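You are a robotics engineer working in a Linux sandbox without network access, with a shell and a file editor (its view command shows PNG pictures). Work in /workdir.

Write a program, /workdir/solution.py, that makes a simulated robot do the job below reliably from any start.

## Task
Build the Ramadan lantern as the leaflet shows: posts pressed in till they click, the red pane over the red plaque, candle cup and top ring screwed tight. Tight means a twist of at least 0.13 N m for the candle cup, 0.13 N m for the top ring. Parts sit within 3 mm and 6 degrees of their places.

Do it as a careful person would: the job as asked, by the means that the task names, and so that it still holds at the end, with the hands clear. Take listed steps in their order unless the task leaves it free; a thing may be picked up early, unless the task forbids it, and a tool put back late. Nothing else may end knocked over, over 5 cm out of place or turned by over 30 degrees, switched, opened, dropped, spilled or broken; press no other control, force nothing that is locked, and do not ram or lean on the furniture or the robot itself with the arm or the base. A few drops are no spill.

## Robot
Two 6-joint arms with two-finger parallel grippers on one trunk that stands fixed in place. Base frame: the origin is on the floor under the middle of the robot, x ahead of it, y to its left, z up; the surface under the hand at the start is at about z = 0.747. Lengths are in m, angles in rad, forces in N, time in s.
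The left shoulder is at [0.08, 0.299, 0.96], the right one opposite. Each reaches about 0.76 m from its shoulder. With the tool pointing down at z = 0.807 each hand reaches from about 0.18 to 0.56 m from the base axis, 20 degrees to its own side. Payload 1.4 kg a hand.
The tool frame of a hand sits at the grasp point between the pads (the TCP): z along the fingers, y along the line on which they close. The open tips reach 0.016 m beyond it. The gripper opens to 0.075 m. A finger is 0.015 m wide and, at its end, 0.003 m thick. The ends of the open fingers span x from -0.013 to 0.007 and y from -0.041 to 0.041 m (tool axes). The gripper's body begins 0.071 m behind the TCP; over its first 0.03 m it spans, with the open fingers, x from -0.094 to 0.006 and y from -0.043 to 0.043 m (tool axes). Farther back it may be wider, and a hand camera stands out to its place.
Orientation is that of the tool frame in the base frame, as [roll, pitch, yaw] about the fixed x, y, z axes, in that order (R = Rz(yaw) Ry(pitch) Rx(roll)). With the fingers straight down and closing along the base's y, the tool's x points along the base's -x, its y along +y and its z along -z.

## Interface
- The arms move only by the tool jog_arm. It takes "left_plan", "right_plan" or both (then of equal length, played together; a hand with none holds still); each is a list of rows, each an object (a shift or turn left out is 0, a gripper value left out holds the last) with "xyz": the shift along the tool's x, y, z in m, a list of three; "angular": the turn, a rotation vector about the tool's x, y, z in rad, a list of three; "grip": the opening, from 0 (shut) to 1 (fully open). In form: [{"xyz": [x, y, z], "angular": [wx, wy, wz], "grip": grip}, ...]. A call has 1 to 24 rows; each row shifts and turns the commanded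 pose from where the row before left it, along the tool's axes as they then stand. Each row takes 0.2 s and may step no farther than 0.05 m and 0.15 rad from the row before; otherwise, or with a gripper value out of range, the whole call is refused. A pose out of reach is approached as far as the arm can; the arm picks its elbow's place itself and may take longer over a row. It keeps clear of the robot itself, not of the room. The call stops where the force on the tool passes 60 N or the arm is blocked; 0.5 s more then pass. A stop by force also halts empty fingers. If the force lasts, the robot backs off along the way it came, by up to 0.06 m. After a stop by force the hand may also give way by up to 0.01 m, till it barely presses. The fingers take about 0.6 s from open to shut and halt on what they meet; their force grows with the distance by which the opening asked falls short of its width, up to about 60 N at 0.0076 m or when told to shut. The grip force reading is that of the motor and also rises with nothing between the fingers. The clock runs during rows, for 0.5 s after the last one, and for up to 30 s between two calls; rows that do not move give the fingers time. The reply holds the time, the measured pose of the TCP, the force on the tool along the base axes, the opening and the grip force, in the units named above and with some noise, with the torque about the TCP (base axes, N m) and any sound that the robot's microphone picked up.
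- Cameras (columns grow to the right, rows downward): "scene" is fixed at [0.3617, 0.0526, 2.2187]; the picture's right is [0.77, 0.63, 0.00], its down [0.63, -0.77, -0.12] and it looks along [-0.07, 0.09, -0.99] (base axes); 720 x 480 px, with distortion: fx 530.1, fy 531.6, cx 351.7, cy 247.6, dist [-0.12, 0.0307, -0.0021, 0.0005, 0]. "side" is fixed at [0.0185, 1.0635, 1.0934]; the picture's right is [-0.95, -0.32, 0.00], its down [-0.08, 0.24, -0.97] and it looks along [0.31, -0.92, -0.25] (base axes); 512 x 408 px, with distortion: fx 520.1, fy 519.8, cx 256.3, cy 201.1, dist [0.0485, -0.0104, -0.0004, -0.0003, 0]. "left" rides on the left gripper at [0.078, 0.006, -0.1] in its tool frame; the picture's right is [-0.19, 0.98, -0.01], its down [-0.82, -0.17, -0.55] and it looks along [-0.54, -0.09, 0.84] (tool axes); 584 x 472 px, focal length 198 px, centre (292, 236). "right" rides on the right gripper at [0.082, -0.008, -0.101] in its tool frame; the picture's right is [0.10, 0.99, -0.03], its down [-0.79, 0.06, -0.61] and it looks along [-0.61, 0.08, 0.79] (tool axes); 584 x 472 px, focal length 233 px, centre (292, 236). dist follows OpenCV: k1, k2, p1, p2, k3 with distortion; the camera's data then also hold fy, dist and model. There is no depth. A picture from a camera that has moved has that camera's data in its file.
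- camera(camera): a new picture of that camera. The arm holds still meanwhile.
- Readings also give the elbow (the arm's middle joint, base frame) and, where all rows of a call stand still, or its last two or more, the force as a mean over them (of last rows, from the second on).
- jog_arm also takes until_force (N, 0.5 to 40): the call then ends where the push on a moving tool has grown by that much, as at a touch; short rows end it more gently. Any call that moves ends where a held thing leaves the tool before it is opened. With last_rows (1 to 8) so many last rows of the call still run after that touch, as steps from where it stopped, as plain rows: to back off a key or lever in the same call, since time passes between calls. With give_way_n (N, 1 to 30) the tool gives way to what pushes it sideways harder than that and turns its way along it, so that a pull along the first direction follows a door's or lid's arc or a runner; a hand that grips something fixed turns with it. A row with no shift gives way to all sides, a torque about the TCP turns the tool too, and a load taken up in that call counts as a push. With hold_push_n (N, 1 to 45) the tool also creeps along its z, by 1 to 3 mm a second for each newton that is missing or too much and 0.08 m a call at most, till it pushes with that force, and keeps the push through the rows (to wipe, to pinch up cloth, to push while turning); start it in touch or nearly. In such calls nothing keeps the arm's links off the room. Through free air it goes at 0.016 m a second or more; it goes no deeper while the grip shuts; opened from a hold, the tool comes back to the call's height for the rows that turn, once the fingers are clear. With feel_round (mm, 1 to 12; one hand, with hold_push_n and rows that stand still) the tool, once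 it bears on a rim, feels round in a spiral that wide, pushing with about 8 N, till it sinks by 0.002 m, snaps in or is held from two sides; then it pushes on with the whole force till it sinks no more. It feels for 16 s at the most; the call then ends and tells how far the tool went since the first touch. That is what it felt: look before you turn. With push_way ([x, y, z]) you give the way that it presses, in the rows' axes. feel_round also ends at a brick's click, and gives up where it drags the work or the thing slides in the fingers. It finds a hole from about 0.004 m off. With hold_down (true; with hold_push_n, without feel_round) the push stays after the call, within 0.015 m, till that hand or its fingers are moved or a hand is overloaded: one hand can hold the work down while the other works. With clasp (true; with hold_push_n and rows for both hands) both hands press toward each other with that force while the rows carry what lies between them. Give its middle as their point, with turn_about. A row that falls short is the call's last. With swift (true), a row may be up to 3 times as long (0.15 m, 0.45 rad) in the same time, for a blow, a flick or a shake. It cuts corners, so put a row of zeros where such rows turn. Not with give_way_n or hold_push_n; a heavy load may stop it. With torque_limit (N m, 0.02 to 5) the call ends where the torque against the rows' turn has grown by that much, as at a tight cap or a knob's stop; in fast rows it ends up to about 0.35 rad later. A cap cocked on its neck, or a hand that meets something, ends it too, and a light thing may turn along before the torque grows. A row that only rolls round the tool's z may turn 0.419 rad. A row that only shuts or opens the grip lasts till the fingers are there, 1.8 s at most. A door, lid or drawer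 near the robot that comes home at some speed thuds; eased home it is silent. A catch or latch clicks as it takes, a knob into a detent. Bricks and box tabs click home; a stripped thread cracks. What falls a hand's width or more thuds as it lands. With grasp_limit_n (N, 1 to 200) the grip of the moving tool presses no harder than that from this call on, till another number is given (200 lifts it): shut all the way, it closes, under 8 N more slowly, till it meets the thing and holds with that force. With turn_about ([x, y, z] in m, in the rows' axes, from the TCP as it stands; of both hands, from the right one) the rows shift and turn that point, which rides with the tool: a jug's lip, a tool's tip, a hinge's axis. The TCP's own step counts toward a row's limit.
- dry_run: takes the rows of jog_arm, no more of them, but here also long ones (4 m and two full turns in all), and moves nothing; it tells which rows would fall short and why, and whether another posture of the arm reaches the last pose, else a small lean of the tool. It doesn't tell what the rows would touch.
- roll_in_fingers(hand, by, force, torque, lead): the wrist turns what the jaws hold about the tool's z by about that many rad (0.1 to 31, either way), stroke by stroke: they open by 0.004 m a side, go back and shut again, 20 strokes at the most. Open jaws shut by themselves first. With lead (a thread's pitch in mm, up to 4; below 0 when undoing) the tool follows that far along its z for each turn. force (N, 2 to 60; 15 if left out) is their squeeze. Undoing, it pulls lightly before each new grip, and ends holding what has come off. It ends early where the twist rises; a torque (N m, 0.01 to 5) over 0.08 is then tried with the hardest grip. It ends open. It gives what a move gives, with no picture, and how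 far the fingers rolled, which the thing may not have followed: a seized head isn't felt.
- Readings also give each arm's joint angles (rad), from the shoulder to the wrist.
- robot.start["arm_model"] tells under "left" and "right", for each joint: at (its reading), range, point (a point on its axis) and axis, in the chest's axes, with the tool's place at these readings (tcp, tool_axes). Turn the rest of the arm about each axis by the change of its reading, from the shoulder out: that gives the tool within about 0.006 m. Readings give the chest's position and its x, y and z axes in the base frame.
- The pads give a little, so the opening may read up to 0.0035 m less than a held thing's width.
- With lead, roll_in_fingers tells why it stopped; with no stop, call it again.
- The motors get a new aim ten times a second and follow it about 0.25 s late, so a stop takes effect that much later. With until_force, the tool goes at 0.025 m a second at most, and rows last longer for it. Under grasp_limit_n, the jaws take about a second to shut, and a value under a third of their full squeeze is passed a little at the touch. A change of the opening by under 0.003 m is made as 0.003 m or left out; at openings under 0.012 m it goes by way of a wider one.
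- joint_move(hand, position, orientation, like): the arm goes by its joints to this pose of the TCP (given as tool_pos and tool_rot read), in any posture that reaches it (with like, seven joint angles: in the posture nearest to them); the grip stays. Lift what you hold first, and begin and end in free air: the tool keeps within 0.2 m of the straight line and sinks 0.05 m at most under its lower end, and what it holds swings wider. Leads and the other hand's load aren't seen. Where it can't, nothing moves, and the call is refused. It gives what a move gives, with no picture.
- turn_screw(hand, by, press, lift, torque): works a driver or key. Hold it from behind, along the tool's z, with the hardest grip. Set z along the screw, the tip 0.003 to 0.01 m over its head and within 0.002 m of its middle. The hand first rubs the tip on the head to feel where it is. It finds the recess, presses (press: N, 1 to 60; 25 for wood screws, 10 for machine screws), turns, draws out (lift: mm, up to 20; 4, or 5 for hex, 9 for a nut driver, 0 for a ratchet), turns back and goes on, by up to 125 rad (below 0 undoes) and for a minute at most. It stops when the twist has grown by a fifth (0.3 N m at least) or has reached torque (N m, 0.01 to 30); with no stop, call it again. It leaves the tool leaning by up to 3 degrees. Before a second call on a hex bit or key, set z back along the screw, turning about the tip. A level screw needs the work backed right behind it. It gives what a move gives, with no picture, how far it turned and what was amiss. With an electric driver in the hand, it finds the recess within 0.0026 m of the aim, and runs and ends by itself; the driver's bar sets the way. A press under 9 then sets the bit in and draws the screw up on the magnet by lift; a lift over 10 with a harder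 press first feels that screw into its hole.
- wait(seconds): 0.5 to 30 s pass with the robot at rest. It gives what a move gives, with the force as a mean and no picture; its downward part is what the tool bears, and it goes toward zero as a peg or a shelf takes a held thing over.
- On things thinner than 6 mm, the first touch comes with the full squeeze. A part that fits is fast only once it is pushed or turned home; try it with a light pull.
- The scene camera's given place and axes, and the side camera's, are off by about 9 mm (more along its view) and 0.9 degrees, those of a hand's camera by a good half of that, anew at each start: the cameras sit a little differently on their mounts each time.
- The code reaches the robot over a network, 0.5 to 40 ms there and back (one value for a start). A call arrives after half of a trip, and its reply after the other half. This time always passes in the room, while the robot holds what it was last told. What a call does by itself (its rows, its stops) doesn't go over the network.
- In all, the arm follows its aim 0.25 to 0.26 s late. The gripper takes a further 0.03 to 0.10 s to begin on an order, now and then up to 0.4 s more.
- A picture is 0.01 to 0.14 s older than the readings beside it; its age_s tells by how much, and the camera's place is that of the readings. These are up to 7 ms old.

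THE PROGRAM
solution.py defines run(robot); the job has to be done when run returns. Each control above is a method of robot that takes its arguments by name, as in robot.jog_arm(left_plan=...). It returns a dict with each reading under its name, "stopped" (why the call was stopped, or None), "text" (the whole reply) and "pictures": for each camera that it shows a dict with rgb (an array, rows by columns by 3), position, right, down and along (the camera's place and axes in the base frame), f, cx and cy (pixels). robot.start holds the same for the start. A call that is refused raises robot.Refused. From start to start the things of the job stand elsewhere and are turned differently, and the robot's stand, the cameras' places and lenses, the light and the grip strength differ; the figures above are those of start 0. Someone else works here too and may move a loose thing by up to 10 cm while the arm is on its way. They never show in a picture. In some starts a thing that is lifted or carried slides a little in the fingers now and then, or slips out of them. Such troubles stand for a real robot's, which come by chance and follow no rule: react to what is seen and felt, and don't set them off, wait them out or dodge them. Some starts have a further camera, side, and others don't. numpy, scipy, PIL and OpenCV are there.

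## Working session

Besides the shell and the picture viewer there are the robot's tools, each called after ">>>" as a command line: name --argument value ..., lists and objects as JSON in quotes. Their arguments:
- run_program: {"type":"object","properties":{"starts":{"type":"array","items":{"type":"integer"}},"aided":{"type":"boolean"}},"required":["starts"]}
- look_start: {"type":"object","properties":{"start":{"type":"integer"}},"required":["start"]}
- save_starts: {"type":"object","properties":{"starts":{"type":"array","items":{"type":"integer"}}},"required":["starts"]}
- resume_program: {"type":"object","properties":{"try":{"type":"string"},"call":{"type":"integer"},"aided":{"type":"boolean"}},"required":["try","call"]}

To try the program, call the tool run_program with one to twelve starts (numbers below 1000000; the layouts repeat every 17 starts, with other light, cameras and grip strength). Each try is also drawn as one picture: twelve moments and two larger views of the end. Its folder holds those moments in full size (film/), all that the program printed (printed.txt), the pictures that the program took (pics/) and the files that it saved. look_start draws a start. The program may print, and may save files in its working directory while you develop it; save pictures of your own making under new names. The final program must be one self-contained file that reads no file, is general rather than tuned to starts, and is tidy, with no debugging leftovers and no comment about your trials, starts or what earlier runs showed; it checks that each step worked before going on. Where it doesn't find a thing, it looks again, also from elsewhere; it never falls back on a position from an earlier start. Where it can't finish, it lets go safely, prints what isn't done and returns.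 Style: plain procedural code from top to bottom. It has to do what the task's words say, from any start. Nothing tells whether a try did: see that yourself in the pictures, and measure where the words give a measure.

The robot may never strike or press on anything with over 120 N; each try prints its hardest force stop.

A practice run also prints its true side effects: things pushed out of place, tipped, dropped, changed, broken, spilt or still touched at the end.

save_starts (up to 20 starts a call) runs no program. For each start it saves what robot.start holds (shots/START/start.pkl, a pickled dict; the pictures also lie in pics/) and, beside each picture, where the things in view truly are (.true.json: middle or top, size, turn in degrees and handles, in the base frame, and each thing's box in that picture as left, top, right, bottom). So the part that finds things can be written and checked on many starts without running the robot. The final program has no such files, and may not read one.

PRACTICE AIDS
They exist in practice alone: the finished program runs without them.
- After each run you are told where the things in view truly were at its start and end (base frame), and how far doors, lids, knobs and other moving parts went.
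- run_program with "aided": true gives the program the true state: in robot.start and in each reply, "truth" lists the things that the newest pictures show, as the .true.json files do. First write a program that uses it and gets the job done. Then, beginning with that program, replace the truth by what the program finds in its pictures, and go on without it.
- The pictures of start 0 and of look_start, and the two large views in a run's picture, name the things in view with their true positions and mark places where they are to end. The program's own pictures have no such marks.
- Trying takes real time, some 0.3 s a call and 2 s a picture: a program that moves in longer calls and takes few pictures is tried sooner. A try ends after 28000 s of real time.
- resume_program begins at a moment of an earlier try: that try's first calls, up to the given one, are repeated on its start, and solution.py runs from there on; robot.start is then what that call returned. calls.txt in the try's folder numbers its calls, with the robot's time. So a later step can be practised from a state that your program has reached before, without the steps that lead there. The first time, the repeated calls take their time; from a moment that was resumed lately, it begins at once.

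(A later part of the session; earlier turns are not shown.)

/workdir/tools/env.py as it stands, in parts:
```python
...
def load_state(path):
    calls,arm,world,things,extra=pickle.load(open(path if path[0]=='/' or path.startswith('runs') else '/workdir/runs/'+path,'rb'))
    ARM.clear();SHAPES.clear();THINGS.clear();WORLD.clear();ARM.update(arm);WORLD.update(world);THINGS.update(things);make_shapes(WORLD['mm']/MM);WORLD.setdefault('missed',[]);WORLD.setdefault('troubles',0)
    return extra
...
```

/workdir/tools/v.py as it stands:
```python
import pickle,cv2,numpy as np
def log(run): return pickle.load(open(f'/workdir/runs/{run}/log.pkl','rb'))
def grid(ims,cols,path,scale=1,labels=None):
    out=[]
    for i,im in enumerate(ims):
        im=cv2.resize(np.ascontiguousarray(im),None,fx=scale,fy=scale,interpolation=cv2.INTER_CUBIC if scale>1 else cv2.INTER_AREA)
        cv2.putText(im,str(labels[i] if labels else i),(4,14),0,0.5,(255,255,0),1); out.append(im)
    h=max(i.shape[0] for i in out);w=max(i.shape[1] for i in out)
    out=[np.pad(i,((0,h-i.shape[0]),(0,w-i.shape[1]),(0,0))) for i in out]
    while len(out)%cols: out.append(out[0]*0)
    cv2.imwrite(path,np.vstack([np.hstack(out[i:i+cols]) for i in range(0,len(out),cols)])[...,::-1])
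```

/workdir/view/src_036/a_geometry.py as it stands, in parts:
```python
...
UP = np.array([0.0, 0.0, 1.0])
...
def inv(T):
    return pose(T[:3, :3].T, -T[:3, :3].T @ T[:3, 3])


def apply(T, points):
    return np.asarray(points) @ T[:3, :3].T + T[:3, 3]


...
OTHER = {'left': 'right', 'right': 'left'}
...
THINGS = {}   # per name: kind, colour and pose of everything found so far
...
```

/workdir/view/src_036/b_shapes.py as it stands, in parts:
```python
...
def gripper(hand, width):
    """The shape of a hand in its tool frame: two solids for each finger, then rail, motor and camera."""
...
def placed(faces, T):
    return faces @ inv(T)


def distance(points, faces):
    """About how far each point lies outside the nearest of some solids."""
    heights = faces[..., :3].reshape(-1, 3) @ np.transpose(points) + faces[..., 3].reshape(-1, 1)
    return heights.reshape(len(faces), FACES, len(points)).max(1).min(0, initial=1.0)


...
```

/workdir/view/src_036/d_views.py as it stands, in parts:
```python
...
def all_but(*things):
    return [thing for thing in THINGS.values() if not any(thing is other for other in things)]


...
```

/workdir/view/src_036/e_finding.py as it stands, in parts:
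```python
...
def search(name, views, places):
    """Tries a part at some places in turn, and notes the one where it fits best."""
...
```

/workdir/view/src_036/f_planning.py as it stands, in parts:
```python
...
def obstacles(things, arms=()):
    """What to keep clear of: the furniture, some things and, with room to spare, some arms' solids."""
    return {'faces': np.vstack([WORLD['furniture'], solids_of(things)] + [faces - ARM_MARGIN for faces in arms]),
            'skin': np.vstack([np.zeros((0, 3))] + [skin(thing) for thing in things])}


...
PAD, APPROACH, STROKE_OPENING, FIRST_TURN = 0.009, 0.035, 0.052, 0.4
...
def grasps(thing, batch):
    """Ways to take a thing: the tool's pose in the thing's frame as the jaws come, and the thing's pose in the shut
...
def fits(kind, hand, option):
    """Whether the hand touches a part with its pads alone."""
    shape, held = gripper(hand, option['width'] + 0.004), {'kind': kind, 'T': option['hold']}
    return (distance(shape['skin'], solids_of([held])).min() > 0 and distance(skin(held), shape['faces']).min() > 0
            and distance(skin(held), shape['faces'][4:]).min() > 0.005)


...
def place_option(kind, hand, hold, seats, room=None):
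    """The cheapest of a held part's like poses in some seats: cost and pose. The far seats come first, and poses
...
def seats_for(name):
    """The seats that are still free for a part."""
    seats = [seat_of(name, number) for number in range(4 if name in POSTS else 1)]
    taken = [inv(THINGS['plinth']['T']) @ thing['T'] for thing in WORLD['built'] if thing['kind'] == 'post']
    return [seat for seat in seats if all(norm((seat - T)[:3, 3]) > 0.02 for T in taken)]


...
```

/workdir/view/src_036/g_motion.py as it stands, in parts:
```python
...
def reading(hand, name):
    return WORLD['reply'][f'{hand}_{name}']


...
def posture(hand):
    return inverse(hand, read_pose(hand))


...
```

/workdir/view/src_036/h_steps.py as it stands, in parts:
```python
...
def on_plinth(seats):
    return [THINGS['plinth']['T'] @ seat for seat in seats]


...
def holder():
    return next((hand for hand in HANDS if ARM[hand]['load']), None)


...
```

```bash
cd /workdir && cat src/f_planning.py
```

```text
# ---------------------------------------------------------------- keeping clear

TRUNK = np.array([faces_of(block(-0.3, 0.16, -0.44, 0.44, 0.6, 0.86)), faces_of(block(-0.1, 0, -0.04, 0.04, 0.8, 1.6))]
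                 + [faces_of(np.vstack([circle(0.055, -0.1), circle(0.055, 0.09)]) + FOOT[hand]) for hand in HANDS])
BALL = unit(np.vstack([np.eye(3), -np.eye(3), block(-1, 1, -1, 1, -1, 1)]))
LINK_RADIUS = 0.042
ARM_MARGIN = np.repeat([0.008, 0.025], [9, 10])[:, None, None] * [0, 0, 0, 1]
OPEN = 0.075
TUCKED = [np.array([0, -0.1, 1.45, 1.3, 0, 0]), np.array([0, -0.6, 1.7, 1.2, 0, 0]), np.array([0, 0.1, 1.0, 1.1, 0, 0])]
PARKED = {'left': TUCKED[0] + [0.9, 0, 0, 0, 0, 0], 'right': TUCKED[0] - [0.7, 0, 0, 0, 0, 0]}


def links(hand, q):
    """Points along an arm, from its shoulder to its wrist."""
    places = apply(ARM[hand]['base'], FOOT[hand] + skeleton(q + ARM[hand]['offset'])[0])
    return np.vstack([np.linspace(places[1], places[2], 5), np.linspace(places[2], places[3], 5)[1:], places[4]])


def arm_solids(hand, q, width):
    balls = [np.c_[BALL, -BALL @ centre - LINK_RADIUS] for centre in links(hand, q)]
    return np.vstack([placed(gripper(hand, width)['faces'], true_pose(hand, q, ARM[hand])), balls])


def obstacles(things, arms=()):
    """What to keep clear of: the furniture, some things and, with room to spare, some arms' solids."""
    return {'faces': np.vstack([WORLD['furniture'], solids_of(things)] + [faces - ARM_MARGIN for faces in arms]),
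            'skin': np.vstack([np.zeros((0, 3))] + [skin(thing) for thing in things])}


def gap_to(room, points, faces):
    """The gap between a body, given by its skin and its solids, and the obstacles or the table."""
    centre = points.mean(0)
    reach = norm(points - centre).max() + 0.04
    near_faces = room['faces'][(room['faces'] @ np.r_[centre, 1]).max(1) < reach]
    near_skin = room['skin'][norm(room['skin'] - centre) < reach]
    return min(distance(points, near_faces).min(), distance(near_skin, faces).min(initial=0.04),
               points[:, 2].min() - WORLD['table'])


def clearance(hand, q, width, room, load=None, slack=0.0):
    """The smallest gap round an arm and its load. The fingertips count as farther off by the slack."""
    T, shape = true_pose(hand, q, ARM[hand]), gripper(hand, width)
    faces = placed(shape['faces'], T)
    gaps = [gap_to(room, apply(T, shape['fingers']), faces[[0, 2]]) + slack,
            gap_to(room, apply(T, shape['body']), np.delete(faces, [0, 2], 0)),
            distance(links(hand, q)[3:], room['faces']).min() - LINK_RADIUS,
            distance(apply(forward(hand, q), np.vstack(shape['solids'])), TRUNK).min()]
    if load:
        carried = {'kind': load['kind'], 'T': T @ load['hold']}
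        gaps.append(gap_to(room, skin(carried), solids_of([carried])))
    return min(gaps)


def effort(hand, a, b):
    """About how far the hand travels between two postures, its turn counted in."""
    return norm((b - a) * [0.45, 0.45, 0.4, 0.3, 0.25, 0.15])


def route(hand, start, goal, width, room, load, detours):
    """Postures that lead from one to another with nothing in the way, or None."""
    gap = cache(lambda *q: clearance(hand, np.array(q), width, room, load))

    def clear(a, b):
        for q in np.linspace(a, b, int(effort(hand, a, b) / 0.02) + 2):
            wanted = min(0.028, *(gap(*end) - 0.002 + 0.1 * effort(hand, q, end) for end in (start, goal)))
            if gap(*q) < wanted:
                return False
        return True

    def lifted(q, tucked, share):
        return q + share * (tucked - q) * [0, 1, 1, 1, 1, 0]

    rng, shares = np.random.default_rng(WORLD['troubles']), (0, 0.25, 0.55, 1)
    ways = [[start, lifted(start, tucked, a), lifted(goal, tucked, b), goal]
            for tucked in TUCKED for a in shares for b in shares]
    ways.sort(key=lambda way: sum(effort(hand, a, b) for a, b in zip(way, way[1:])))
    for _ in range(detours):
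        tucked = TUCKED[rng.integers(len(TUCKED))]
        asides = [np.clip(lifted(q, tucked, rng.uniform(0, 0.6)) + rng.normal(0, 0.2, 6), Q_LOW + 0.1, Q_HIGH - 0.1)
                  for q in (start, goal)]
        ways.append([start, asides[0], lifted(asides[0], tucked, 1), lifted(asides[1], tucked, 1), asides[1], goal])
    return next((way[1:] for way in ways if all(b[2] > FOREARM_BEND + 0.2 and clear(a, b) for a, b in zip(way, way[1:]))), None)


# ---------------------------------------------------------------- choosing grasps and viewpoints

# Per kind, in mm: the heights at which the pads may take it, the handiest first, each with its width there.
GRIPS = {'cup': [(23, 32), (6, 18)],
         'candle': [(35, 22), (49, 22), (25, 22), (12, 22)],
         'post': [(90, 16), (106, 16), (65, 16), (35, 16)],
         'pane': [(87, 3), (100, 3), (60, 3), (30, 3), (7, 3)],
         'roof': [(61, 42)],
         'ring': [(6, 22), (LOOP_MIDDLE, 2 * WIRE)]}
DEPTH = {'cup': STUD, 'candle': CUP_TOP - CUP_FLOOR, 'post': PEG, 'pane': PANE_TOP + 1, 'roof': SKIRT, 'ring': STUD}
SCREWED, LONG = ('cup', 'ring'), ('candle', 'post', 'pane')
PAD, APPROACH, STROKE_OPENING, FIRST_TURN = 0.009, 0.035, 0.052, 0.4
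HAND_OVER = 3.0   # what it costs to pass a part to the other hand
TILTS = np.radians([15, 0, 25, 35, -15, -30, 45, 52, 60, 67, 75, -45, -60, -70, -80, 82, 90, -90, 104])


def grasp(point, heading, tilt):
    """The tool's pose with the middle of its pads at a point."""
    return pose(pointing(heading, tilt), point) @ shift(0, 0, -PAD)


def grasps(thing, batch):
    """Ways to take a thing: the tool's pose in the thing's frame as the jaws come, and the thing's pose in the shut
    jaws. After the first batch they may lie off a flat thing's middle, stand askew to it, open less or lie lower."""
    kind, mm = thing['kind'], WORLD['mm']
    if batch:
        ways = np.random.default_rng(batch).uniform([0, -1.5, -10, -1.2, 0.008, -len(GRIPS[kind])],
                                                    [2 * np.pi, 2.4, 30, 1.2, 0.015, len(GRIPS[kind])], (4000, 6))
        ways[:, 3] -= np.clip(ways[:, 3], -0.4, 0.4)
        ways = np.maximum(ways, [0, -9, 0, -9, 0, 0])
    else:
        count = SYMMETRY[kind] if kind in ('post', 'pane') else 24
        ways = product(bearing(thing['T'][2]) + np.arange(count) * 2 * np.pi / count, TILTS, [0], [0],
                       [0.012 if kind == 'pane' else 0.016], range(1 + (kind in LONG)))
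    for heading, tilt, back, skew, spare, site in ways:
        height, width = GRIPS[kind][int(site)]
        shallow = (back / 6 * (width > 10) + 2 * (thing['T'][2, 2] < 0.7)) * MM
        back, skew = (0, 0) if width > 10 else (back, 0.6 * skew) if kind == 'pane' else (LOOP - 3, skew)
        if width < 10 or kind == 'post':
            heading -= wrap(heading, 2 * np.pi / SYMMETRY[kind])
        point = rz(heading) @ [-back * np.sign(tilt), 0, height + min(0.15 * back, 2)] * mm
        G = grasp(point, heading, tilt) @ shift(0, 0, -min(shallow, 0.005))
        yield {'cost': 0.5 * (tilt - 0.25) ** 2 + 3 * abs(skew) + 0.01 * back + 60 * (0.016 - spare + shallow) + 0.7 * int(site),
               'at': about(point, rz(skew)) @ G, 'hold': inv(G), 'width': width * mm,
               'opening': width * mm + spare + 0.025 * abs(skew)}


def fits(kind, hand, option):
    """Whether the hand touches a part with its pads alone."""
    shape, held = gripper(hand, option['width'] + 0.004), {'kind': kind, 'T': option['hold']}
    return (distance(shape['skin'], solids_of([held])).min() > 0 and distance(skin(held), shape['faces']).min() > 0
            and distance(skin(held), shape['faces'][4:]).min() > 0.005)


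def strain(q):
    """How near a posture is to the joints' limits and to a straight elbow."""
    return np.square(np.maximum(1 - np.r_[q - Q_LOW, Q_HIGH - q, (q[2] - FOREARM_BEND - 0.2) / 2] / 0.25, 0)).sum()


def cost_of(hand, T, heights, width=None, room=None, slack=0.004, least=0.006):
    """What it costs to hold the tool at some heights over a pose: endless where it can't, more where it is tight."""
    postures = []
    for height in heights:
        postures.append(joints_for(hand, raised(T, height)))
        if postures[-1] is None:
            return np.inf
    gap = min(clearance(hand, q, width, room, slack=slack) for q in postures) if room else 1
    return np.inf if gap < least else max(map(strain, postures)) + np.interp(gap / MM, [0, 6, 9, 12, 18], [12, 2, 1.1, 0.5, 0])


def pick_options(thing, batches=8):
    """The grasps that can be reached from above with about level jaws, cheapest first. Those that have missed cost more."""
    room, slack, options = obstacles(all_but(thing)), 0.004 if thing['T'][2, 2] > 0.7 else 0.01, []
    for batch in range(batches):
        if any(option['cost'] < batch for option in options):
            break
        for option in grasps(thing, batch):
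            T = thing['T'] @ option['at']
            for hand in HANDS if abs(T[2, 1]) < 0.2 + 0.05 * batch and T[2, 2] < -0.1 else ():
                cost = cost_of(hand, T, (0, APPROACH), option['opening'], room, slack, 0.002)
                cost += option['cost'] + 8 * T[2, 1] ** 2
                coming = {'hold': inv(raised(T, 0.015)) @ thing['T'], 'width': option['opening'] - 0.006}
                if cost < np.inf and fits(thing['kind'], hand, option) and fits(thing['kind'], hand, coming):
                    cost += sum(2 * np.exp(-np.square((T - missed) * [2, 2, 2, 120]).sum()) for missed in WORLD['missed'])
                    options.append({**option, 'cost': cost, 'hand': hand})
    return sorted(options, key=lambda option: option['cost'])


def like_turns(kind):
    """In how many ways, turned about its axis, a part is tried in its seat."""
    return SYMMETRY[kind] if kind in ('post', 'pane', 'roof') else 24


def place_option(kind, hand, hold, seats, room=None):
    """The cheapest of a held part's like poses in some seats: cost and pose. The far seats come first, and poses
    in which the hand doesn't hide the part from the other arm."""
    count, best = like_turns(kind), (np.inf, None)
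    heights, width = (0, DEPTH[kind] * WORLD['mm'] + 0.02), GRIPS[kind][0][1] * WORLD['mm']
    stages, slack = ((0, width), (-FIRST_TURN * (kind in SCREWED), width + 0.01)), 0.004 if kind == 'pane' else 0.008
    for T in [seat @ pose(rz(2 * np.pi * k / count)) for seat in seats for k in range(count)]:
        q, place = joints_for(hand, T @ inv(hold)), T[:3, 3]
        hiding = unit(apply(T @ inv(hold), WRIST) - place) @ unit(foot(OTHER[hand]) - place)
        cost = np.inf if q is None else 0.1 * q[5] ** 2 + 0.06 / norm(place - foot(hand)) + 0.4 * max(hiding - 0.5, 0)
        if cost < np.inf and cost + strain(q) < best[0]:
            cost += max(cost_of(hand, T @ pose(rz(turn)) @ inv(hold), heights, opening, room, slack)
                        for turn, opening in stages)
            best = min(best, (cost, T), key=lambda pair: pair[0])
    return best


def transfer(kind, options, seats, room=None):
    """The cheapest of some grasps for taking a part and putting it into a seat: cost and grasp."""
    best = (np.inf, None)
    for option in options:
        if option['cost'] + 0.1 < best[0]:
            cost = option['cost'] + min(HAND_OVER, place_option(kind, option['hand'], option['hold'], seats, room)[0])
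            best = min(best, (cost, option), key=lambda pair: pair[0])
    return best


def foot(hand):
    return apply(ARM[hand]['base'], FOOT[hand])


def showing_poses(hand, room):
    """Free poses of a tool over the bench that the other hand can get at too, the easiest first."""
    found, rng = [], np.random.default_rng(WORLD['troubles'])
    for *spot, heading, tilt, roll in rng.uniform([0.3, 0.06, 0.1, -1.3, -0.3, -2], [1.1, 0.3, 0.3, 1.3, 2, 2], (5000, 6)):
        point = apply(bench()[0], spot)
        far = max(norm(point - foot(side)) for side in HANDS)
        if far < 0.62 and len(found) < 300 and distance([point], room['faces'])[0] > 0.08:
            T = pose(pointing(bearing(point - foot(hand)) + heading, tilt, roll), point)
            cost = max(cost_of(hand, T @ shift(0, 0, -back), (0,), OPEN, room) for back in (0, APPROACH))
            found += [(cost + 2 * far + spot[2], T)] if cost < 0.7 else []
    return [T for _, T in sorted(found, key=lambda pair: pair[0])]


def meetings(kind, giver, held, wanted, poses, room):
    """Those of some grasps with which the other hand can take a held part over, each with a pose for the giver."""
    taker, own = OTHER[giver], placed(gripper(giver, held['width'] + 0.012)['faces'], inv(held['hold']))
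    for option in wanted:
        apart = distance(apply(option['at'], gripper(taker, option['opening'])['skin']), own).min() > 0.006
        for T in poses[giver] if apart else ():
            postures = [joints_for(taker, T @ held['hold'] @ option['at'] @ shift(0, 0, -back), 0.12) for back in (0, APPROACH)]
            if all(q is not None for q in postures):
                both = {**room, 'faces': np.vstack([room['faces'], arm_solids(giver, joints_for(giver, T), held['width']) - ARM_MARGIN])}
                if (min(clearance(taker, q, option['opening'], both) for q in postures) > 0
                        and clearance(giver, joints_for(giver, T), held['width'], room, {**held, 'kind': kind}) > 0.02):
                    yield {**option, 'hand': taker}, T
                    break


def hand_over_option(thing, giver, seats):
    """How the other hand may take a load over: to put it in itself, or else to give it back in a better grasp."""
    kind, taker, room, upright = thing['kind'], OTHER[giver], obstacles(all_but(thing)), {**thing, 'T': np.eye(4)}
    ways = [{**way, 'at': inv(way['hold']), 'opening': way['width'] + 0.02}
            for way in [*grasps(upright, 0), *islice(grasps(upright, 1), 400)]]
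    ways = sorted((way for way in ways if fits(kind, taker, way)), key=lambda way: way['cost'])
    poses = {hand: showing_poses(hand, room) for hand in HANDS}
    good = {hand: [way for way in ways[:200] if place_option(kind, hand, way['hold'], seats, room)[0] < 2] for hand in HANDS}
    and_back = (found for found in meetings(kind, giver, thing, ways, poses, room)
                if any(meetings(kind, taker, found[0], good[giver], poses, room)))
    return next(meetings(kind, giver, thing, good[taker], poses, room), None) or next(and_back, None)


def resting_option(thing, hand, seats=()):
    """The best way to set a load down on free table, so that it can be taken anew for some seats: cost and tool pose."""
    kind, held, room, found = thing['kind'], thing['T'], obstacles(all_but(thing)), [(np.inf, None)]
    ways = np.random.default_rng(0).uniform([0.35, 0.08, 0, 0, 0], [0.85, 0.38, 2 * np.pi, 2 * np.pi, len(RESTS[kind])], (9000, 5))
    for x, y, heading, spin, rest in ways:
        R = rz(heading) @ RESTS[kind][int(rest)] @ rz(spin - wrap(spin, 2 * np.pi / like_turns(kind)))
        thing['T'] = bench()[0] @ shift(x, y, 0) @ resting(kind, R)
        T = raised(thing['T'] @ inv(thing['hold']), 0.003 * (R[2, 2] < 0.7))
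        if abs(T[2, 1]) < 0.2 and distance(skin(thing), room['faces']).min() > 0.015:
            cost = cost_of(hand, T, (0, APPROACH), thing['width'] + 0.012, room, 0.01) + 2 * abs(R[2, 0]) * (kind == 'ring')
            if cost < np.inf:
                found.append((cost / 4 + (transfer(kind, pick_options(thing, 1), seats, room)[0] if seats else 0), T))
                if min(cost for cost, _ in found) < 1.5 + len(found) / 30:
                    break
    thing['T'] = held
    return min(found, key=lambda pair: pair[0])


def stroke_option(hand, point, room=None):
    """The best clockwise stroke about the upright through a point: worth, tilt, first and last heading."""
    best = (0, 0, 0, 0)
    for tilt in (0.25, 0.45, 0, 0.65, 0.85, -0.25):
        first, headings = None, bearing(point - foot(hand)) + np.linspace(1.8, -1.8, 19)
        for heading in headings if best[0] < 3.4 - abs(tilt - 0.25) else ():
            if cost_of(hand, grasp(point, heading, tilt), (0.006,), STROKE_OPENING, room) < 2:
                first = heading if first is None else first
                best = max(best, (first - heading - abs(tilt - 0.25), tilt, first, heading))
            else:
                first = None
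    return best


def seat_of(name, number=0):
    """Where a part belongs, in the plinth's frame; a post in the socket with the given number."""
    mm, kind = WORLD['mm'], kind_of(name)
    if kind == 'post':
        return pose(p=square(SOCKET, PLINTH_TOP - PEG)[number] * mm)
    if kind == 'pane':
        return pose(rz((2, 3, 1, 0)[WORLD['panes'].index(name)] * QUARTER)) @ shift(0, -SOCKET * mm, PLINTH_TOP * mm)
    roof = POST_TOP - PEG - SKIRT
    return shift(0, 0, (PLINTH_TOP + {'cup': 0, 'candle': CUP_FLOOR, 'roof': roof, 'ring': roof + DOME_TOP}[kind]) * mm)


def seats_for(name):
    """The seats that are still free for a part."""
    seats = [seat_of(name, number) for number in range(4 if name in POSTS else 1)]
    taken = [inv(THINGS['plinth']['T']) @ thing['T'] for thing in WORLD['built'] if thing['kind'] == 'post']
    return [seat for seat in seats if all(norm((seat - T)[:3, 3]) > 0.02 for T in taken)]


def building_spot():
    """A free pose for the plinth, turned clockwise from where it is, at which the hands can do all the rest."""
    plinth, spots, best = THINGS['plinth'], [], (np.inf, None)
    room = obstacles(all_but(plinth, THINGS['cup']))
    options = {name: pick_options(THINGS[name]) for name in (*PANE_COLOURS, 'post 1', 'roof', 'candle') if name in THINGS}
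    options = {name: found[:8] + found[8::len(found) // 8 + 1] for name, found in options.items() if found}
    for x, y in product(np.arange(-0.3, 0.31, 0.02), np.arange(-0.285, -0.08, 0.02)):
        spot = np.r_[apply(THINGS['leaflet']['T'], [x, y, 0])[:2], plinth['T'][2, 3]]
        way = np.linspace(plinth['T'][:3, 3], spot, 4)[1:, None] + circle(0.094, 0.008, 24) * WORLD['mm'] / MM
        tight = max(0, 0.012 - distance(way.reshape(-1, 3), room['faces']).min())
        crowded = max(0, 0.16 - distance([spot + 0.08 * UP], room['faces'])[0])
        far = {hand: norm((spot - foot(hand))[:2]) for hand in HANDS}
        stretch = sum(max(0, far[found[0]['hand']] - 0.42) ** 2 for found in options.values())
        cost = 200 * tight + 15 * crowded + 300 * (min(far.values()) - 0.35) ** 2 + 30 * stretch
        spots.append((cost + 3 * norm(spot - plinth['T'][:3, 3]), *spot))
    for cost, *spot in sorted(spots)[:8]:
        loop = spot + seat_of('ring')[:3, 3] + LOOP_MIDDLE * WORLD['mm'] * UP
        cost += (3.6 - max(stroke_option(hand, loop)[0] for hand in HANDS)) ** 2 / 2
        for turn in np.arange(8) * np.pi / 12 if cost < best[0] else ():
            T = pose(rz(-turn) @ plinth['T'][:3, :3], spot)
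            costs = [transfer(kind_of(name), found, [T @ seat_of(name)])[0] - found[0]['cost']
                     for name, found in options.items()]
            best = min(best, (cost + 0.1 * turn + sum(costs), T, costs), key=lambda pair: pair[0])
    note('spot', best[0], np.array(best[2]))  # DEV
    return best[1]


def viewpoints(hand, points, others, other_arm, floor):
    """Postures from which a hand's camera sees some points: worth, posture and the direction of its view."""
    arm, target, room, found = ARM[hand], points.mean(0), obstacles(THINGS.values(), [other_arm]), []
    rng, corners = np.random.default_rng(WORLD['troubles']), np.vstack(gripper(hand, OPEN)['solids'])
    ways = rng.uniform([-1.4, -0.2, -2.2, -0.6, -0.6], [1.4, 1.4, 2.2, 0.6, 0.1], (1200, 5))
    for n, (heading, tilt, roll, *aside) in enumerate(ways):
        R, sight, away = pointing(bearing(target - foot(hand)) + heading, tilt, roll), unit(np.r_[aside, 1]), 0.15
        while away < 0.45 and (n < 240 or sum(worth for worth, *_ in found) < 60):
            T = pose(R, target) @ shift(*-apply(arm['mount'], sight * away))
            q = joints_for(hand, T, 0.1)
            gap = 0 if q is None else min(clearance(hand, q, OPEN, room), apply(T, corners)[:, 2].min() - floor + 0.015)
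            if gap > 0.03:
                view = {'hand': hand, 'T': T @ arm['mount'], 'f': arm['f'], 'width': OPEN, 'hands': other_arm}
                found.append((share_seen(view, points, others) ** 2 / away, q, view['T'][:3, :3] @ sight))
                break
            away += 0.06 - 1.5 * gap
    return found
```

```bash
cd /workdir && cat > tools/u9.py <<'EOF'
exec(open('/workdir/tools/env.py').read())
load_state('036_start60/state_trouble573.pkl')
t=THINGS['yellow'];giver=holder();taker=OTHER[giver];print(giver,apply(inv(t['hold']),PAD*UP)*1000,inv(t['hold'])[:3,:3].T,posture('left'),posture('right'),reading('left','width'))
seats=on_plinth(seats_for('yellow'));room=obstacles(all_but(t));kind='pane';upright={**t,'T':np.eye(4)}
ways=[{**way,'at':inv(way['hold']),'opening':way['width']+0.02} for way in [*grasps(upright,0),*islice(grasps(upright,1),400)]]
ways=sorted((w for w in ways if fits(kind,taker,w)),key=lambda w:w['cost']);print(len(ways))
own=placed(gripper(giver,t['width']+0.012)['faces'],inv(t['hold']))
for i,w in enumerate(ways):
    c=place_option(kind,'left',w['hold'],seats,room)[0]
    if c<4: print(i,round(w['cost'],2),round(c,2),apply(w['at'],PAD*UP)*1000,w['at'][:3,2],round(distance(apply(w['at'],gripper(taker,w['opening'])['skin']),own).min()*1000,1))
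EOF
python3 tools/u9.py; for s in 52 53 71; do echo "=== $s"; grep -n -B9 "^Trouble" runs/036_start$s/log.txt | cut -c1-130; done | head -150
```

```text
right [-21.15  -1.18  90.87] [[-0.6   0.   -0.8 ]
 [ 0.01  1.   -0.  ]
 [ 0.8  -0.01 -0.6 ]] [-0.1   0.42  1.47  0.74 -1.1   1.12] [ 0.53  0.25  2.12 -0.31  0.87 -1.6 ] 0.0229
445
0 0.1 0.66 [ 0.   0.  86.8] [-0.45  0.   -0.89] -12.1
1 0.12 0.82 [-0.   0.  86.8] [-0.23  0.   -0.97] -13.4
2 0.13 0.51 [ 0.57 -0.   86.88] [-0.31  0.   -0.95] -12.9
4 0.24 0.69 [ 0.   0.  86.8] [ 0.26  0.   -0.97] -23.8
5 0.24 0.69 [-0.   0.  86.8] [-0.26  0.   -0.97] -11.8
6 0.26 1.47 [-12.35   0.    88.65] [ 0.29 -0.   -0.96] -23.1
7 0.26 0.59 [-0.   0.  86.8] [ 0.42  0.   -0.91] -24.1
8 0.26 0.59 [ 0.  -0.  86.8] [-0.42  0.   -0.91] -10.7
12 0.31 1.42 [ 0.   0.  86.8] [ 0.57  0.   -0.82] -15.3
13 0.31 1.42 [-0.   0.  86.8] [-0.57  0.   -0.82] -8.4
15 0.33 1.15 [-5.04  0.   87.55] [ 0.38  0.   -0.92] -23.9
16 0.35 0.79 [-11.37   0.    88.5 ] [ 0.15 -0.   -0.99] -21.7
25 0.41 0.71 [ 1.74 -0.   87.06] [-0.2   0.   -0.98] -12.5
27 0.41 0.62 [ 0.  -0.  86.8] [-0.44  0.   -0.9 ] -11.4
28 0.43 0.66 [ 0.   0.  86.8] [-0.27  0.   -0.96] -11.5
30 0.44 1.04 [-5.42  0.   87.61] [ 0.35  0.   -0.94] -23.7
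36 0.49 2.03 [ 8.09 -0.   88.01] [-0.45  0.   -0.89] -11.0
43 0.55 0.6 [ 4.07 -0.   87.41] [-0.3   0.   -0.95] -12.7
47 0.57 1.26 [11.79 -0.   88.57] [-0.27  0.   -0.96] -12.8
50 0.6 0.6 [ 6.64 -0.   87.79] [-0.21  0.   -0.98] -12.7
52 0.61 0.71 [ 0.   0.  86.8] [ 0.47  0.   -0.88] -19.0
53 0.62 1.35 [15.06 -0.   88.79] [-0.32  0.   -0.95] -12.0
56 0.66 0.81 [10.32 -0.   88.35] [-0.13  0.   -0.99] -11.3
91 0.94 0.28 [ 0.    0.   99.77] [ 0.26  0.   -0.97] -20.2
92 0.94 0.28 [-0.    0.   99.77] [-0.26  0.   -0.97] -13.3
93 0.95 1.12 [16.27 -0.   88.79] [-0.02  0.   -1.  ] -13.3
95 0.96 0.23 [-0.    0.   99.77] [ 0.42  0.   -0.91] -24.2
96 0.96 0.23 [ 0.    0.   99.77] [-0.42  0.   -0.91] -12.1
97 0.96 1.74 [-17.3    0.    88.79] [ 0.29 -0.   -0.96] -24.1
98 0.97 0.62 [-6.78 -0.   87.81] [ 0.22  0.   -0.98] -24.3
101 0.97 0.89 [-8.97  0.   88.14] [ 0.22  0.   -0.98] -24.2
102 0.98 0.24 [ -4.32   0.   100.42] [ 0.37 -0.   -0.93] -23.8
104 0.99 0.32 [ -2.78   0.   100.19] [ 0.47 -0.   -0.88] -24.4
105 1.01 0.47 [-0.    0.   99.77] [ 0.57  0.   -0.82] -23.2
106 1.01 0.47 [ 0.   -0.   99.77] [-0.57  0.   -0.82] -8.9
116 1.08 1.06 [-0.    0.   99.77] [ 0.71  0.   -0.71] -18.3
117 1.08 1.06 [ 0.   -0.   99.77] [-0.71  0.   -0.71] 3.9
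120 1.1 0.31 [ -7.56   0.   100.9 ] [ 0.22  0.   -0.98] -22.0
126 1.12 0.58 [ 0.  -0.  86.8] [-0.3   0.   -0.95] -13.3
129 1.16 2.03 [-0.    0.   99.77] [ 0.79  0.   -0.62] -23.8
130 1.16 2.03 [ 0.   -0.   99.77] [-0.79  0.   -0.62] 7.0
132 1.16 1.44 [-0.    0.   99.77] [-0.75  0.   -0.66] 7.0
150 1.26 1.05 [11.31 -0.   88.49] [-0.03  0.   -1.  ] -15.7
151 1.27 2.39 [-3.56 -0.   87.33] [ 0.01  0.   -1.  ] -26.0
161 1.35 0.65 [-3.84  0.   87.37] [ 0.32  0.   -0.95] -23.8
168 1.37 0.22 [ 0.    0.   99.77] [ 0.29 -0.   -0.96] -23.3
169 1.38 0.66 [-8.51 -0.   88.07] [ 0.12  0.   -0.99] -23.5
176 1.46 1.35 [ 0.   -0.   99.77] [-0.06  0.   -1.  ] -24.0
190 1.5 0.46 [ 0.04 -0.   86.8 ] [-0.35  0.   -0.94] -11.8
191 1.5 0.85 [-0.  -0.  86.8] [-0.22  0.   -0.97] -12.9
208 1.62 0.88 [-11.96   0.    88.59] [ 0.1 -0.  -1. ] -23.0
221 1.71 0.54 [ 0.   0.  86.8] [ 0.32  0.   -0.95] -22.3
222 1.71 0.23 [  2.84  -0.   100.19] [-0.42  0.   -0.91] -10.5
=== 52
262-#598    held 0 0.811 [ 1.69 -0.36 -0.27] [-0.25 -1.21  0.02]
263-#598    at [0.87 0.58 3.99]
264-#604      home [0.53 0.16 1.44] [-0.7, -3.5, -1.6]
265-#606    tap [-1.54 -1.57 -2.67] F [1.2 4.5 5.6] M [-0.01, 0.12, 0.0] w 0.002
266-#608    lantern left 0 0.835 [ 0.09 -0.03 -0.  ] [-0.06 -0.02  0.03]
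267-#608    lantern right 0 0.796 [-1.01  0.06 -0.34] [0.02 0.05 0.02]
268-#608    held 0 0.838 [ 0.02  0.82 -0.37] [0.59 0.63 0.28]
269-#608    seen [-2.38 -0.49 -2.67]
270-#609    down [ -3.39   0.63 108.22] F [-3.8 -6.6  6.1] M [0.07, -0.06, 0.03] w 0.002
271:Trouble: the green sticks.
--
325-#671    held 0 0.853 [-0.45 -0.47  0.32] [-0.02  0.06 -0.1 ]
326-#671    at [-1.21 -0.66  5.92]
327-#674      home [-0.17 -0.73 -0.36] [3.2, 8.3, 2.2]
328-#677      home [-0.41 -0.17  0.37] [2.0, 3.4, 1.2]
329-#679    tap [-2.11 -1.78 -2.06] F [0.4 4.2 5.4] M [-0.01, 0.07, 0.02] w 0.002
330-#681    lantern left 0 0.769 [0.01 0.15 0.05] [-0.12  0.02  0.09]
331-#681    lantern right 0 0.772 [ 0.32 -0.86 -0.66] [ 0.07  0.02 -0.26]
332-#681    held 0 0.82 [ 0.4   0.37 -0.15] [ 0.1  -0.11  0.1 ]
333-#681    seen [-1.28 -2.08 -1.57]
334:Trouble: the green doesn't go in.
--
392-#752    lantern right 0 0.85 [ 0.13  0.69 -0.07] [ 0.06 -0.06  0.  ]
393-#752    held 0 0.878 [-0.68  0.1  -0.38] [0.18 0.23 0.1 ]
394-#752    at [-1.84  1.27  5.31]
395-#758      home [ 0.28  0.79 -0.05] [-1.9, -3.3, -2.8]
396-#760    tap [-1.48 -0.5  -2.83] F [-1.4 -2.9  0.3] M [0.01, 0.0, 0.09] w 0.002
397-#762    lantern left 0 0.798 [ 0.02  0.02 -0.03] [-0.   -0.01 -0.  ]
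398-#762    lantern right 0 0.864 [ 0.86 -0.85 -0.17] [ 0.03  0.05 -0.25]
399-#762    held 0 0.786 [ 0.65 -0.08  0.26] [-0.05 -0.27  0.31]
400-#762    seen [ 0.17 -1.62 -2.4 ]
401:Trouble: the green doesn't go in.
--
418-#788    lantern right 0 0.813 [-0.19  0.13  0.63] [-0.06 -0.04  0.08]
419-#788    held 0 0.892 [ 0.15  0.14 -0.57] [0.13 0.04 0.02]
420-#788    at [-0.11 -0.49  2.9 ]
421-#791    tap [-0.35 -1.97 -3.1 ] F [0.4 3.  5.3] M [0.0, 0.09, 0.02] w 0.002
422-#793    lantern left 0 0.785 [0.06 0.04 0.27] [-0.11 -0.02  0.01]
423-#793    lantern right 0 0.78 [-1.01  0.3  -0.49] [0.05 0.11 0.05]
424-#793    held 0 0.871 [-0.34  0.34 -0.22] [ 0.21 -0.32  0.06]
425-#793    seen [-1.4  -1.03 -3.07]
426-#794    down [ -2.93  -0.79 108.54] F [ 0.1  3.6 12. ] M [-0.02, 0.15, -0.01] w 0.002
427:Trouble: the green sticks.
--
437-#805      home [-0.64 -0.12 -0.43] [2.9, 8.0, 2.6]
438-#810      home [-0.17 -0.55 -0.37] [1.4, 3.8, 1.1]
439-#812    tap [-0.57  0.92 -4.41] F [-0.7 -1.  -1.5] M [-0.04, 0.01, -0.06] w 0.002
440-#814    lantern left 0 0.804 [ 0.01  0.02 -0.25] [0.08 0.08 0.06]
441-#814    lantern right 0 0.82 [-0.2   0.05  0.33] [-0.09 -0.13 -0.01]
442-#814    held 0 0.749 [-0.49 -0.02  0.38] [-0.24 -0.02 -0.44]
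443-#814    seen [-1.39  1.04 -4.08]
444-#815    down [ -3.95  -1.92 103.89] F [-2.1 -4.2 -0.2] M [0.02, -0.05, 0.0] w 0.002
445-#816    down [-17.09  -3.27 101.38] F [-0.8  2.6 12.8] M [0.02, -0.13, -0.03] w 0.002
446:Trouble: the green sticks.
=== 53
335-#682    lantern left 0 0.842 [-0.09  0.06  0.13] [-0.   -0.   -0.03]
336-#682    lantern right 0 0.846 [0.37 0.86 0.78] [ 0.05 -0.14  0.07]
337-#682    held 0 0.849 [ 0.11 -0.07 -1.36] [ 0.    0.27 -0.1 ]
338-#682    at [ 0.38 -0.51  1.59]
339-#685    tap [ 0.5  -3.09 -5.89] F [ 1.1  1.5 -0.4] M [-0.01, -0.04, -0.01] w 0.002
340-#687    lantern left 0 0.82 [-0.   -0.03 -0.01] [-0.    0.01  0.02]
341-#687    lantern right 0 0.847 [ 0.8  -0.99  0.56] [ 0.07  0.01 -0.16]
342-#687    held 0 0.79 [-0.16 -0.49  0.86] [-0.27 -0.09  0.34]
343-#687    seen [ 1.54 -2.97 -5.58]
344:Trouble: the blue doesn't go in.
--
488-#916 closer ring 1.038 [-0.78  1.53  1.19] [-0.37 -1.17 -0.4 ]
489-#916 option 3.365 left 75.0 [-0.    1.9   6.51]
490-#919 pregrasp 1.078 0.3 [-0.33 -2.91  0.06]
491-#925 gripped 0.022 F [0.5  0.2  1.91] M [-0.04, -0.02, -0.02] w 0.021
492-#927 putdown [0.53 0.1  0.77] [ 0.03 -0.48 -0.88]
493-#945 closer ring 1.094 [ 1.17  6.05 -5.03] [-1.55  7.34 -1.  ]
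494-#945 option 2.684 left 90.0 [0.24 1.95 6.  ]
495-#948 pregrasp 1.054 0.281 [-0.82  1.81  0.33]
496-#954 gripped 0.022 F [-0.93  0.1   1.12] M [0.02, 0.02, 0.02] w 0.021
497:Trouble: no free way for the left arm.
--
517-#987    tap [ 0.64  0.63 -2.61] F [-2.   0.5  1.8] M [0.04, 0.13, 0.03] w 0.021
518-#989    lantern right 0 0.759 [ 0.07 -0.06  0.01] [ 0.   -0.03  0.01]
519-#989    lantern left 9 0.64 [ 1.9  -0.11  0.24] [-0.16  0.03  0.61]
520-#989    held 0 0.656 [-0.31 -0.85  0.19] [-0.01 -0.28  2.37]
521-#989    seen [-1.4   0.79 -2.66]
522-#992    >> {'heard': 'thud'}
523-#995    lantern right 0 0.78 [0.16 0.14 0.  ] [ 0.01 -0.03 -0.02]
524-#995    lantern left 5 0.682 [-2.66  1.58 -0.99] [ 0.24  0.21 -1.57]
525-#995 seated ring 0.294 [-2.09  1.51  3.21] [  1.88  -1.18 118.21]
526:Trouble: the ring doesn't seem to sit right.
--
529-#1006    lantern right 5 0.757 [ 2.35 -3.64  3.26] [-0.11  0.29 -0.43]
530-#1006    lantern right 2 0.801 [ 1.34  4.31 -2.72] [ 0.16 -0.41  0.43]
531-#1006 seated ring 0.372 [-0.3  -1.25  4.13] [-0.52 -1.77 23.37]
532-#1012 closer ring 0.452 [-21.8   -9.96 -17.49] [ -39.25    7.68 -130.09]
533-#1026    try ring [ 313.65 -173.71  740.41] 0.51 0.162
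534-#1026    try ring [ 330.77 -178.15  761.36] 0.646 0.245
535-#1026    try ring [ 314.05 -191.4   739.96] 1.052 0.258
536-#1032 closer ring 1.121 [0.46 0.96 0.1 ] [1.02 0.6  1.62]
537-#1032 option 3.7 right 63.015 [-0.14  4.38  8.23]
538:Trouble: no free way for the right arm.
=== 71
325-#680    lantern left 0 0.776 [ 0.92 -1.69  1.15] [ 0.04 -0.22 -0.32]
326-#680    held 0 0.843 [0.7  0.24 0.32] [ 0.2  -0.65 -0.11]
327-#680    at [2.97 1.43 2.78]
328-#686      home [-0.4   0.41 -0.94] [0.7, -0.6, -0.8]
329-#688    tap [ 1.98 -1.52 -1.05] F [1.  0.1 2.3] M [-0.01, 0.0, -0.06] w 0.002
330-#690    lantern right 0 0.807 [ 0.   -0.06  0.01] [-0.04  0.02 -0.05]
331-#690    lantern left 5 0.688 [-1.09  0.41 -0.53] [0.08 0.13 0.03]
332-#690    held 0 0.851 [-0.82 -0.12  0.18] [-0.16  0.29 -0.07]
333-#690    seen [ 1.51 -2.34 -0.26]
334:Trouble: the green doesn't go in.
--
512-#1029    lantern left 0 0.763 [-0.13 -0.43  0.13] [-0.    0.11  0.01]
513-#1029    held 1 0.923 [ 0.05 -0.33 -0.15] [ 0.09 -0.02  0.27]
514-#1029    at [-0.81  0.03  3.  ]
515-#1035      home [ 0.13 -0.62 -0.53] [0.8, 1.1, -0.6]
516-#1037    tap [ 0.3   1.17 -4.09] F [0.8 0.4 1. ] M [-0.02, -0.01, 0.01] w 0.021
517-#1039    lantern right 0 0.832 [-0.08  0.26 -0.03] [ 0.04  0.02 -0.  ]
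518-#1039    lantern left 5 0.686 [0.7  0.75 0.16] [-0.07 -0.26  0.1 ]
519-#1039    held 0 0.942 [0.12 0.08 0.11] [-0.15  0.33 -2.1 ]
520-#1039    seen [-0.39  0.46 -4.12]
521:Trouble: the left hand can't reach that far.
```

```bash
cd /workdir && cat > tools/taps.py <<'EOF'
import sys,glob,re
for f in sorted(g for r in sys.argv[1:] for g in glob.glob(f'/workdir/runs/{r}*/log.txt')):
    out=[];n=0;opt='';tr=''
    for l in open(f):
        if ' option ' in l: p=l.split();opt=p[3][0]+str(round(float(p[4])))
        if ' handover ' in l: opt+='H'
        if ' putdown ' in l: opt+='P'
        if '  tap ' in l: n+=1
        if 'thud' in l: tr+='!thud'
        if l.startswith('Trouble'): tr+='!'+re.sub(r'^(the (post \d|\w+) )?','',l[9:]).replace("doesn't ",'no').replace(' ','')[:6]
        m=re.search(r'== (?!trouble|over|survey|end)(.*?):',l)
        if m: out.append(f"{m[1][:2]}:{opt}x{n}{tr}");n=0;tr=''
    print(f.split('/')[-2][4:].replace('start',''),' '.join(out),tr)
EOF
python3 tools/taps.py 035 036; sed -n '/over green\|overgreen/,/== green/p' runs/036_start52/log.txt | grep -v "lantern\|home" | cut -c1-110 | awk '/held/{next}{print}' | head -90
```

```text
39 cu:l15x2 ca:r0x1 po:l15x1 po:l35x1 po:l15x1 po:l15x2!hassli!hassli gr:r15x1!noseem bl:r25x1 ye:r15x1 re:r25x1 ro:r15x1 !isnotw!isnotw!isnotw!isnotw!isnotw!isnotw
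42 cu:l15x1 ca:l35x1 po:l35x1 po:l35x1 po:l15x1 po:l15x1 bl:l30x1 ye:l25x1 gr:l52x1 re:l35x1 ro:l15x1 ri:l68x1 
43 cu:l15x1 ca:l45x1 po:l15x2 po:l67x1!thud!hassli po:l15x1 po:l75HHx1!isn'ti!hassli ye:l65HHx2!sticks gr:l45x1 !sticks!hassli!nohand!nohand!nohand!nohand
46 cu:l52x9!nogoin ca:r35x1 po:l15x1 po:l15x1 po:l15x2 po:l15x1 ye:r45x1 gr:r35x1!noseem bl:r25x1 re:r25x1 ro:r25x1 ri:l82x2 
49 cu:l0x1 ca:r0x1 po:l25x1 !nofree!nofree!nofree!nofree!nofree!nofree
54 cu:l15x1 ca:l52x2!hassli!hassli po:l15x1 po:l15x1 po:l15x1 !hassli!handha!handha!handha!handha!handha
51 cu:l15x1 ca:r0x1 po:l15x1 po:l25x1 po:l15x5 po:l15x1 ye:r25x1 gr:r25x1 bl:r35x1 re:l25x3 ro:r25x1 ri:l69x1 
52 cu:l15x1 ca:r15x1 po:l25x1 po:l15x2 po:l25x1 po:l15x1 gr:r35x22!sticks!nogoin!nogoin!sticks!sticks ye:r25x2 bl:r35x1 re:r25x3 ro:r25x1 ri:l82x1 
53 cu:l25x2 ca:r0x1 po:l15x1 po:l25x1 po:l15x1 po:l15x1 gr:r25x1 bl:r24x7!nogoin ye:r25x3 re:r25x3 ro:r15x1 ri:l92x3!nofree!thud!noseem!nofree 
55 cu:l15x1 ca:l64x3 po:l15x1 po:l15x1 po:l25x2 po:l15x3!hassli!noclic!sticks ye:l41Hx1!hassli gr:l67HHx1 bl:l60HHx3 re:l45x1 ro:l25x1 ri:l60x1!stoppe 
56 cu:l15x1 ca:r0x1 po:l15x1 po:l25x2 po:l15x5 po:l15x1 gr:r24x1 bl:r25x2 ye:r25x1 re:r25x1 ro:r15x1 ri:r90x1 
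57 cu:l15x1 ca:l15x1 po:l35x1!hassli po:l15x1 po:l25x1 po:l15x1 bl:l25x2 ye:l45x1 gr:l25x1 re:l35x7!nogoin ro:l15x1 ri:l82x1 
58 cu:l25x1 ca:r15x1 po:l0x1 po:l15x1 po:l15x1 po:l15x1 bl:r25x1 ye:r25x1 gr:r35x3 re:r35x1 ro:r25x1 ri:l90x1!nofree 
59 cu:l15x1 ca:l35x1 po:l15x1 po:l0x1 po:l35x2 po:l15x1 bl:l30x1 ye:l25x3 gr:l52x1 re:l35x1 ro:l15x1 ri:l82x1 
60 cu:l0x1 ca:l45x1 po:l15x1 po:l25x1 po:l15x1 po:l15x1 !nofree!can'tb!can'tb!can'tb!can'tb!can'tb
61 cu:l15x1 ca:r0x1 po:l15x1 po:l15x1 po:l15x1 po:l15x2 ye:r24x1 gr:r25x1 bl:r25x1 re:r35x3 ro:r15x1 ri:r82x1 
62 cu:l15x1 ca:r0x1 po:l25x1 po:l15x1 po:l15x1 po:l15x1 ye:l15x2!noseem gr:r25x1 bl:r25x1 re:r25x3 ro:r15x1 ri:r90x1!nofree!nofree 
71 cu:l0x1 ca:l52x3 po:l15x1 po:l15x1 po:l15x1 po:l15x2 gr:l45x7!nogoin bl:l45x1 ye:l35x2 re:l60HHx1 ro:l15x1 ri:l82x3!handca 
#591 == overgreen: sim 884s real 1621s cpu 159s pics 143
#598    at [0.87 0.58 3.99]
#606    tap [-1.54 -1.57 -2.67] F [1.2 4.5 5.6] M [-0.01, 0.12, 0.0] w 0.002
#608    seen [-2.38 -0.49 -2.67]
#609    down [ -3.39   0.63 108.22] F [-3.8 -6.6  6.1] M [0.07, -0.06, 0.03] w 0.002
Trouble: the green sticks.
#609 == trouble609: sim 897s real 1651s cpu 161s pics 149
#614 == overgreen: sim 907s real 1671s cpu 161s pics 150
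#620    at [0.79 0.04 4.74]
#624    tap [-1.43 -1.43 -2.33] F [0.9 3.1 6.7] M [0.0, 0.08, 0.05] w 0.002
#626    seen [-1.17 -1.62 -1.64]
#629    at [-0.98 -1.01  3.33]
#635    tap [-0.59 -1.82 -1.7 ] F [1.  4.1 6. ] M [0.04, 0.11, 0.0] w 0.002
#637    seen [-1.6  -0.96 -1.5 ]
#640    at [ 0.31 -0.65  5.07]
#647    tap [-2.25 -0.42 -1.73] F [1.1 4.5 7.9] M [0.01, 0.14, 0.01] w 0.002
#649    seen [-1.42 -1.03 -1.6 ]
#652    at [-0.23  1.39  3.38]
#656    tap [-0.69 -0.62 -2.16] F [-2.1 -3.2  2.7] M [0.0, 0.05, -0.01] w 0.002
#658    seen [-1.16 -0.44 -1.4 ]
#661    at [-0.46  0.63  2.83]
#666    tap [-0.71 -1.78 -1.68] F [2.4 4.8 4.6] M [-0.03, 0.03, -0.02] w 0.002
#668    seen [-1.35 -1.24 -1.5 ]
#671    at [-1.21 -0.66  5.92]
#679    tap [-2.11 -1.78 -2.06] F [0.4 4.2 5.4] M [-0.01, 0.07, 0.02] w 0.002
#681    seen [-1.28 -2.08 -1.57]
Trouble: the green doesn't go in.
#682 == trouble682: sim 959s real 1810s cpu 172s pics 176
#687 == overgreen: sim 969s real 1832s cpu 173s pics 177
#693    at [ 2.14 -0.98  5.76]
#701    tap [-1.25 -1.38 -1.87] F [1.1 4.5 6. ] M [0.0, 0.12, 0.02] w 0.002
#703    seen [-1.31 -1.24 -1.72]
#706    at [ 0.06 -0.14  4.34]
#714    tap [-1.42 -1.49 -1.93] F [-2.2 -3.8  1.1] M [0.05, 0.02, -0.02] w 0.002
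#716    seen [-1.25 -1.13 -1.74]
#719    at [ 0.05 -2.88  3.26]
#723    tap [-0.35 -0.6  -2.72] F [0.3 3.6 4.7] M [0.05, 0.02, 0.03] w 0.002
#725    seen [ 0.5  -1.75 -2.12]
#728    at [ 0.16 -0.47  4.3 ]
#734    tap [-6.58 -3.74 -0.86] F [1.  5.2 5.6] M [-0.04, -0.04, 0.05] w 0.002
#736    seen [-7.37 -3.   -0.23]
#739    at [-1.54  1.    3.12]
#747    tap [-2.46 -1.44 -0.94] F [0.2 0.  1.5] M [0.02, -0.04, 0.0] w 0.002
#749    seen [-3.43 -1.   -0.17]
#752    at [-1.84  1.27  5.31]
#760    tap [-1.48 -0.5  -2.83] F [-1.4 -2.9  0.3] M [0.01, 0.0, 0.09] w 0.002
#762    seen [ 0.17 -1.62 -2.4 ]
Trouble: the green doesn't go in.
#763 == trouble763: sim 1023s real 1970s cpu 180s pics 203
#768 == overgreen: sim 1032s real 1989s cpu 181s pics 204
#775    at [ 0.95 -2.3   4.8 ]
#783    tap [ 1.79  1.57 -2.55] F [-0.3  1.7  5.4] M [-0.05, 0.11, -0.06] w 0.002
#785    seen [ 2.15  1.36 -2.22]
#788    at [-0.11 -0.49  2.9 ]
#791    tap [-0.35 -1.97 -3.1 ] F [0.4 3.  5.3] M [0.0, 0.09, 0.02] w 0.002
#793    seen [-1.4  -1.03 -3.07]
#794    down [ -2.93  -0.79 108.54] F [ 0.1  3.6 12. ] M [-0.02, 0.15, -0.01] w 0.002
Trouble: the green sticks.
#794 == trouble794: sim 1052s real 2040s cpu 184s pics 214
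#798 == overgreen: sim 1060s real 2057s cpu 185s pics 215
#804    at [ 0.42 -1.67  3.19]
#812    tap [-0.57  0.92 -4.41] F [-0.7 -1.  -1.5] M [-0.04, 0.01, -0.06] w 0.002
#814    seen [-1.39  1.04 -4.08]
#815    down [ -3.95  -1.92 103.89] F [-2.1 -4.2 -0.2] M [0.02, -0.05, 0.0] w 0.002
#816    down [-17.09  -3.27 101.38] F [-0.8  2.6 12.8] M [0.02, -0.13, -0.03] w 0.002
Trouble: the green sticks.
#816 == trouble816: sim 1078s real 2111s cpu 192s pics 221
#820 == overgreen: sim 1087s real 2130s cpu 193s pics 222
#826    at [-0.8  -0.08  6.21]
#829    tap [-0.66 -1.97 -1.23] F [1.7 3.9 8.3] M [-0.05, 0.33, -0.03] w 0.002
#831    seen [-1.03 -1.76 -1.29]
#834    at [ 0.28 -0.73  2.85]
#842    tap [ 0.35 -1.43 -1.74] F [0.5 4.4 4. ] M [-0.01, 0.21, -0.01] w 0.002
#844    seen [ 0.46 -1.26 -1.57]
#847    at [ 2.01 -0.03  5.06]
#855    tap [-0.66  1.07 -2.86] F [0.4 3.2 3.1] M [0.01, 0.02, 0.1] w 0.002
#857    seen [-1.32  1.53 -2.03]
#860    at [-2.07  1.    4.34]
#868    tap [-3.94 -3.67 -0.44] F [0.2 2.4 3.8] M [-0.01, -0.08, 0.02] w 0.002
#870    seen [-4.73 -3.51 -0.32]
#873    at [-1.22  0.83  5.46]
#881    tap [-1.08 -1.75  0.12] F [-2.7 -3.4  1.7] M [-0.02, 0.11, -0.05] w 0.002
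#883    seen [ 0.52 -3.01  0.22]
#886    at [ 0.79 -2.18  4.38]
#891    tap [-0.6   0.82 -3.56] F [0.3 3.4 3.4] M [0.03, 0.11, 0.16] w 0.002
#893    seen [-1.24  1.01 -3.43]
#894    down [  0.27   1.45 101.57] F [0.7 2.7 0.9] M [-0.03, 0.0, 0.12] w 0.002
#895    down [-0.45  1.91 88.34] F [0.  0.7 0. ] M [-0.01, 0.0, 0.17] w 0.002
#896    down [-0.52  2.3  61.83] F [0.6 2.6 0.3] M [0.15, 0.02, 0.21] w 0.002
#897    down [ 0.19  1.82 29.76] F [-2.3 -8.2  0.5] M [0.18, 0.07, 0.35] w 0.002
```

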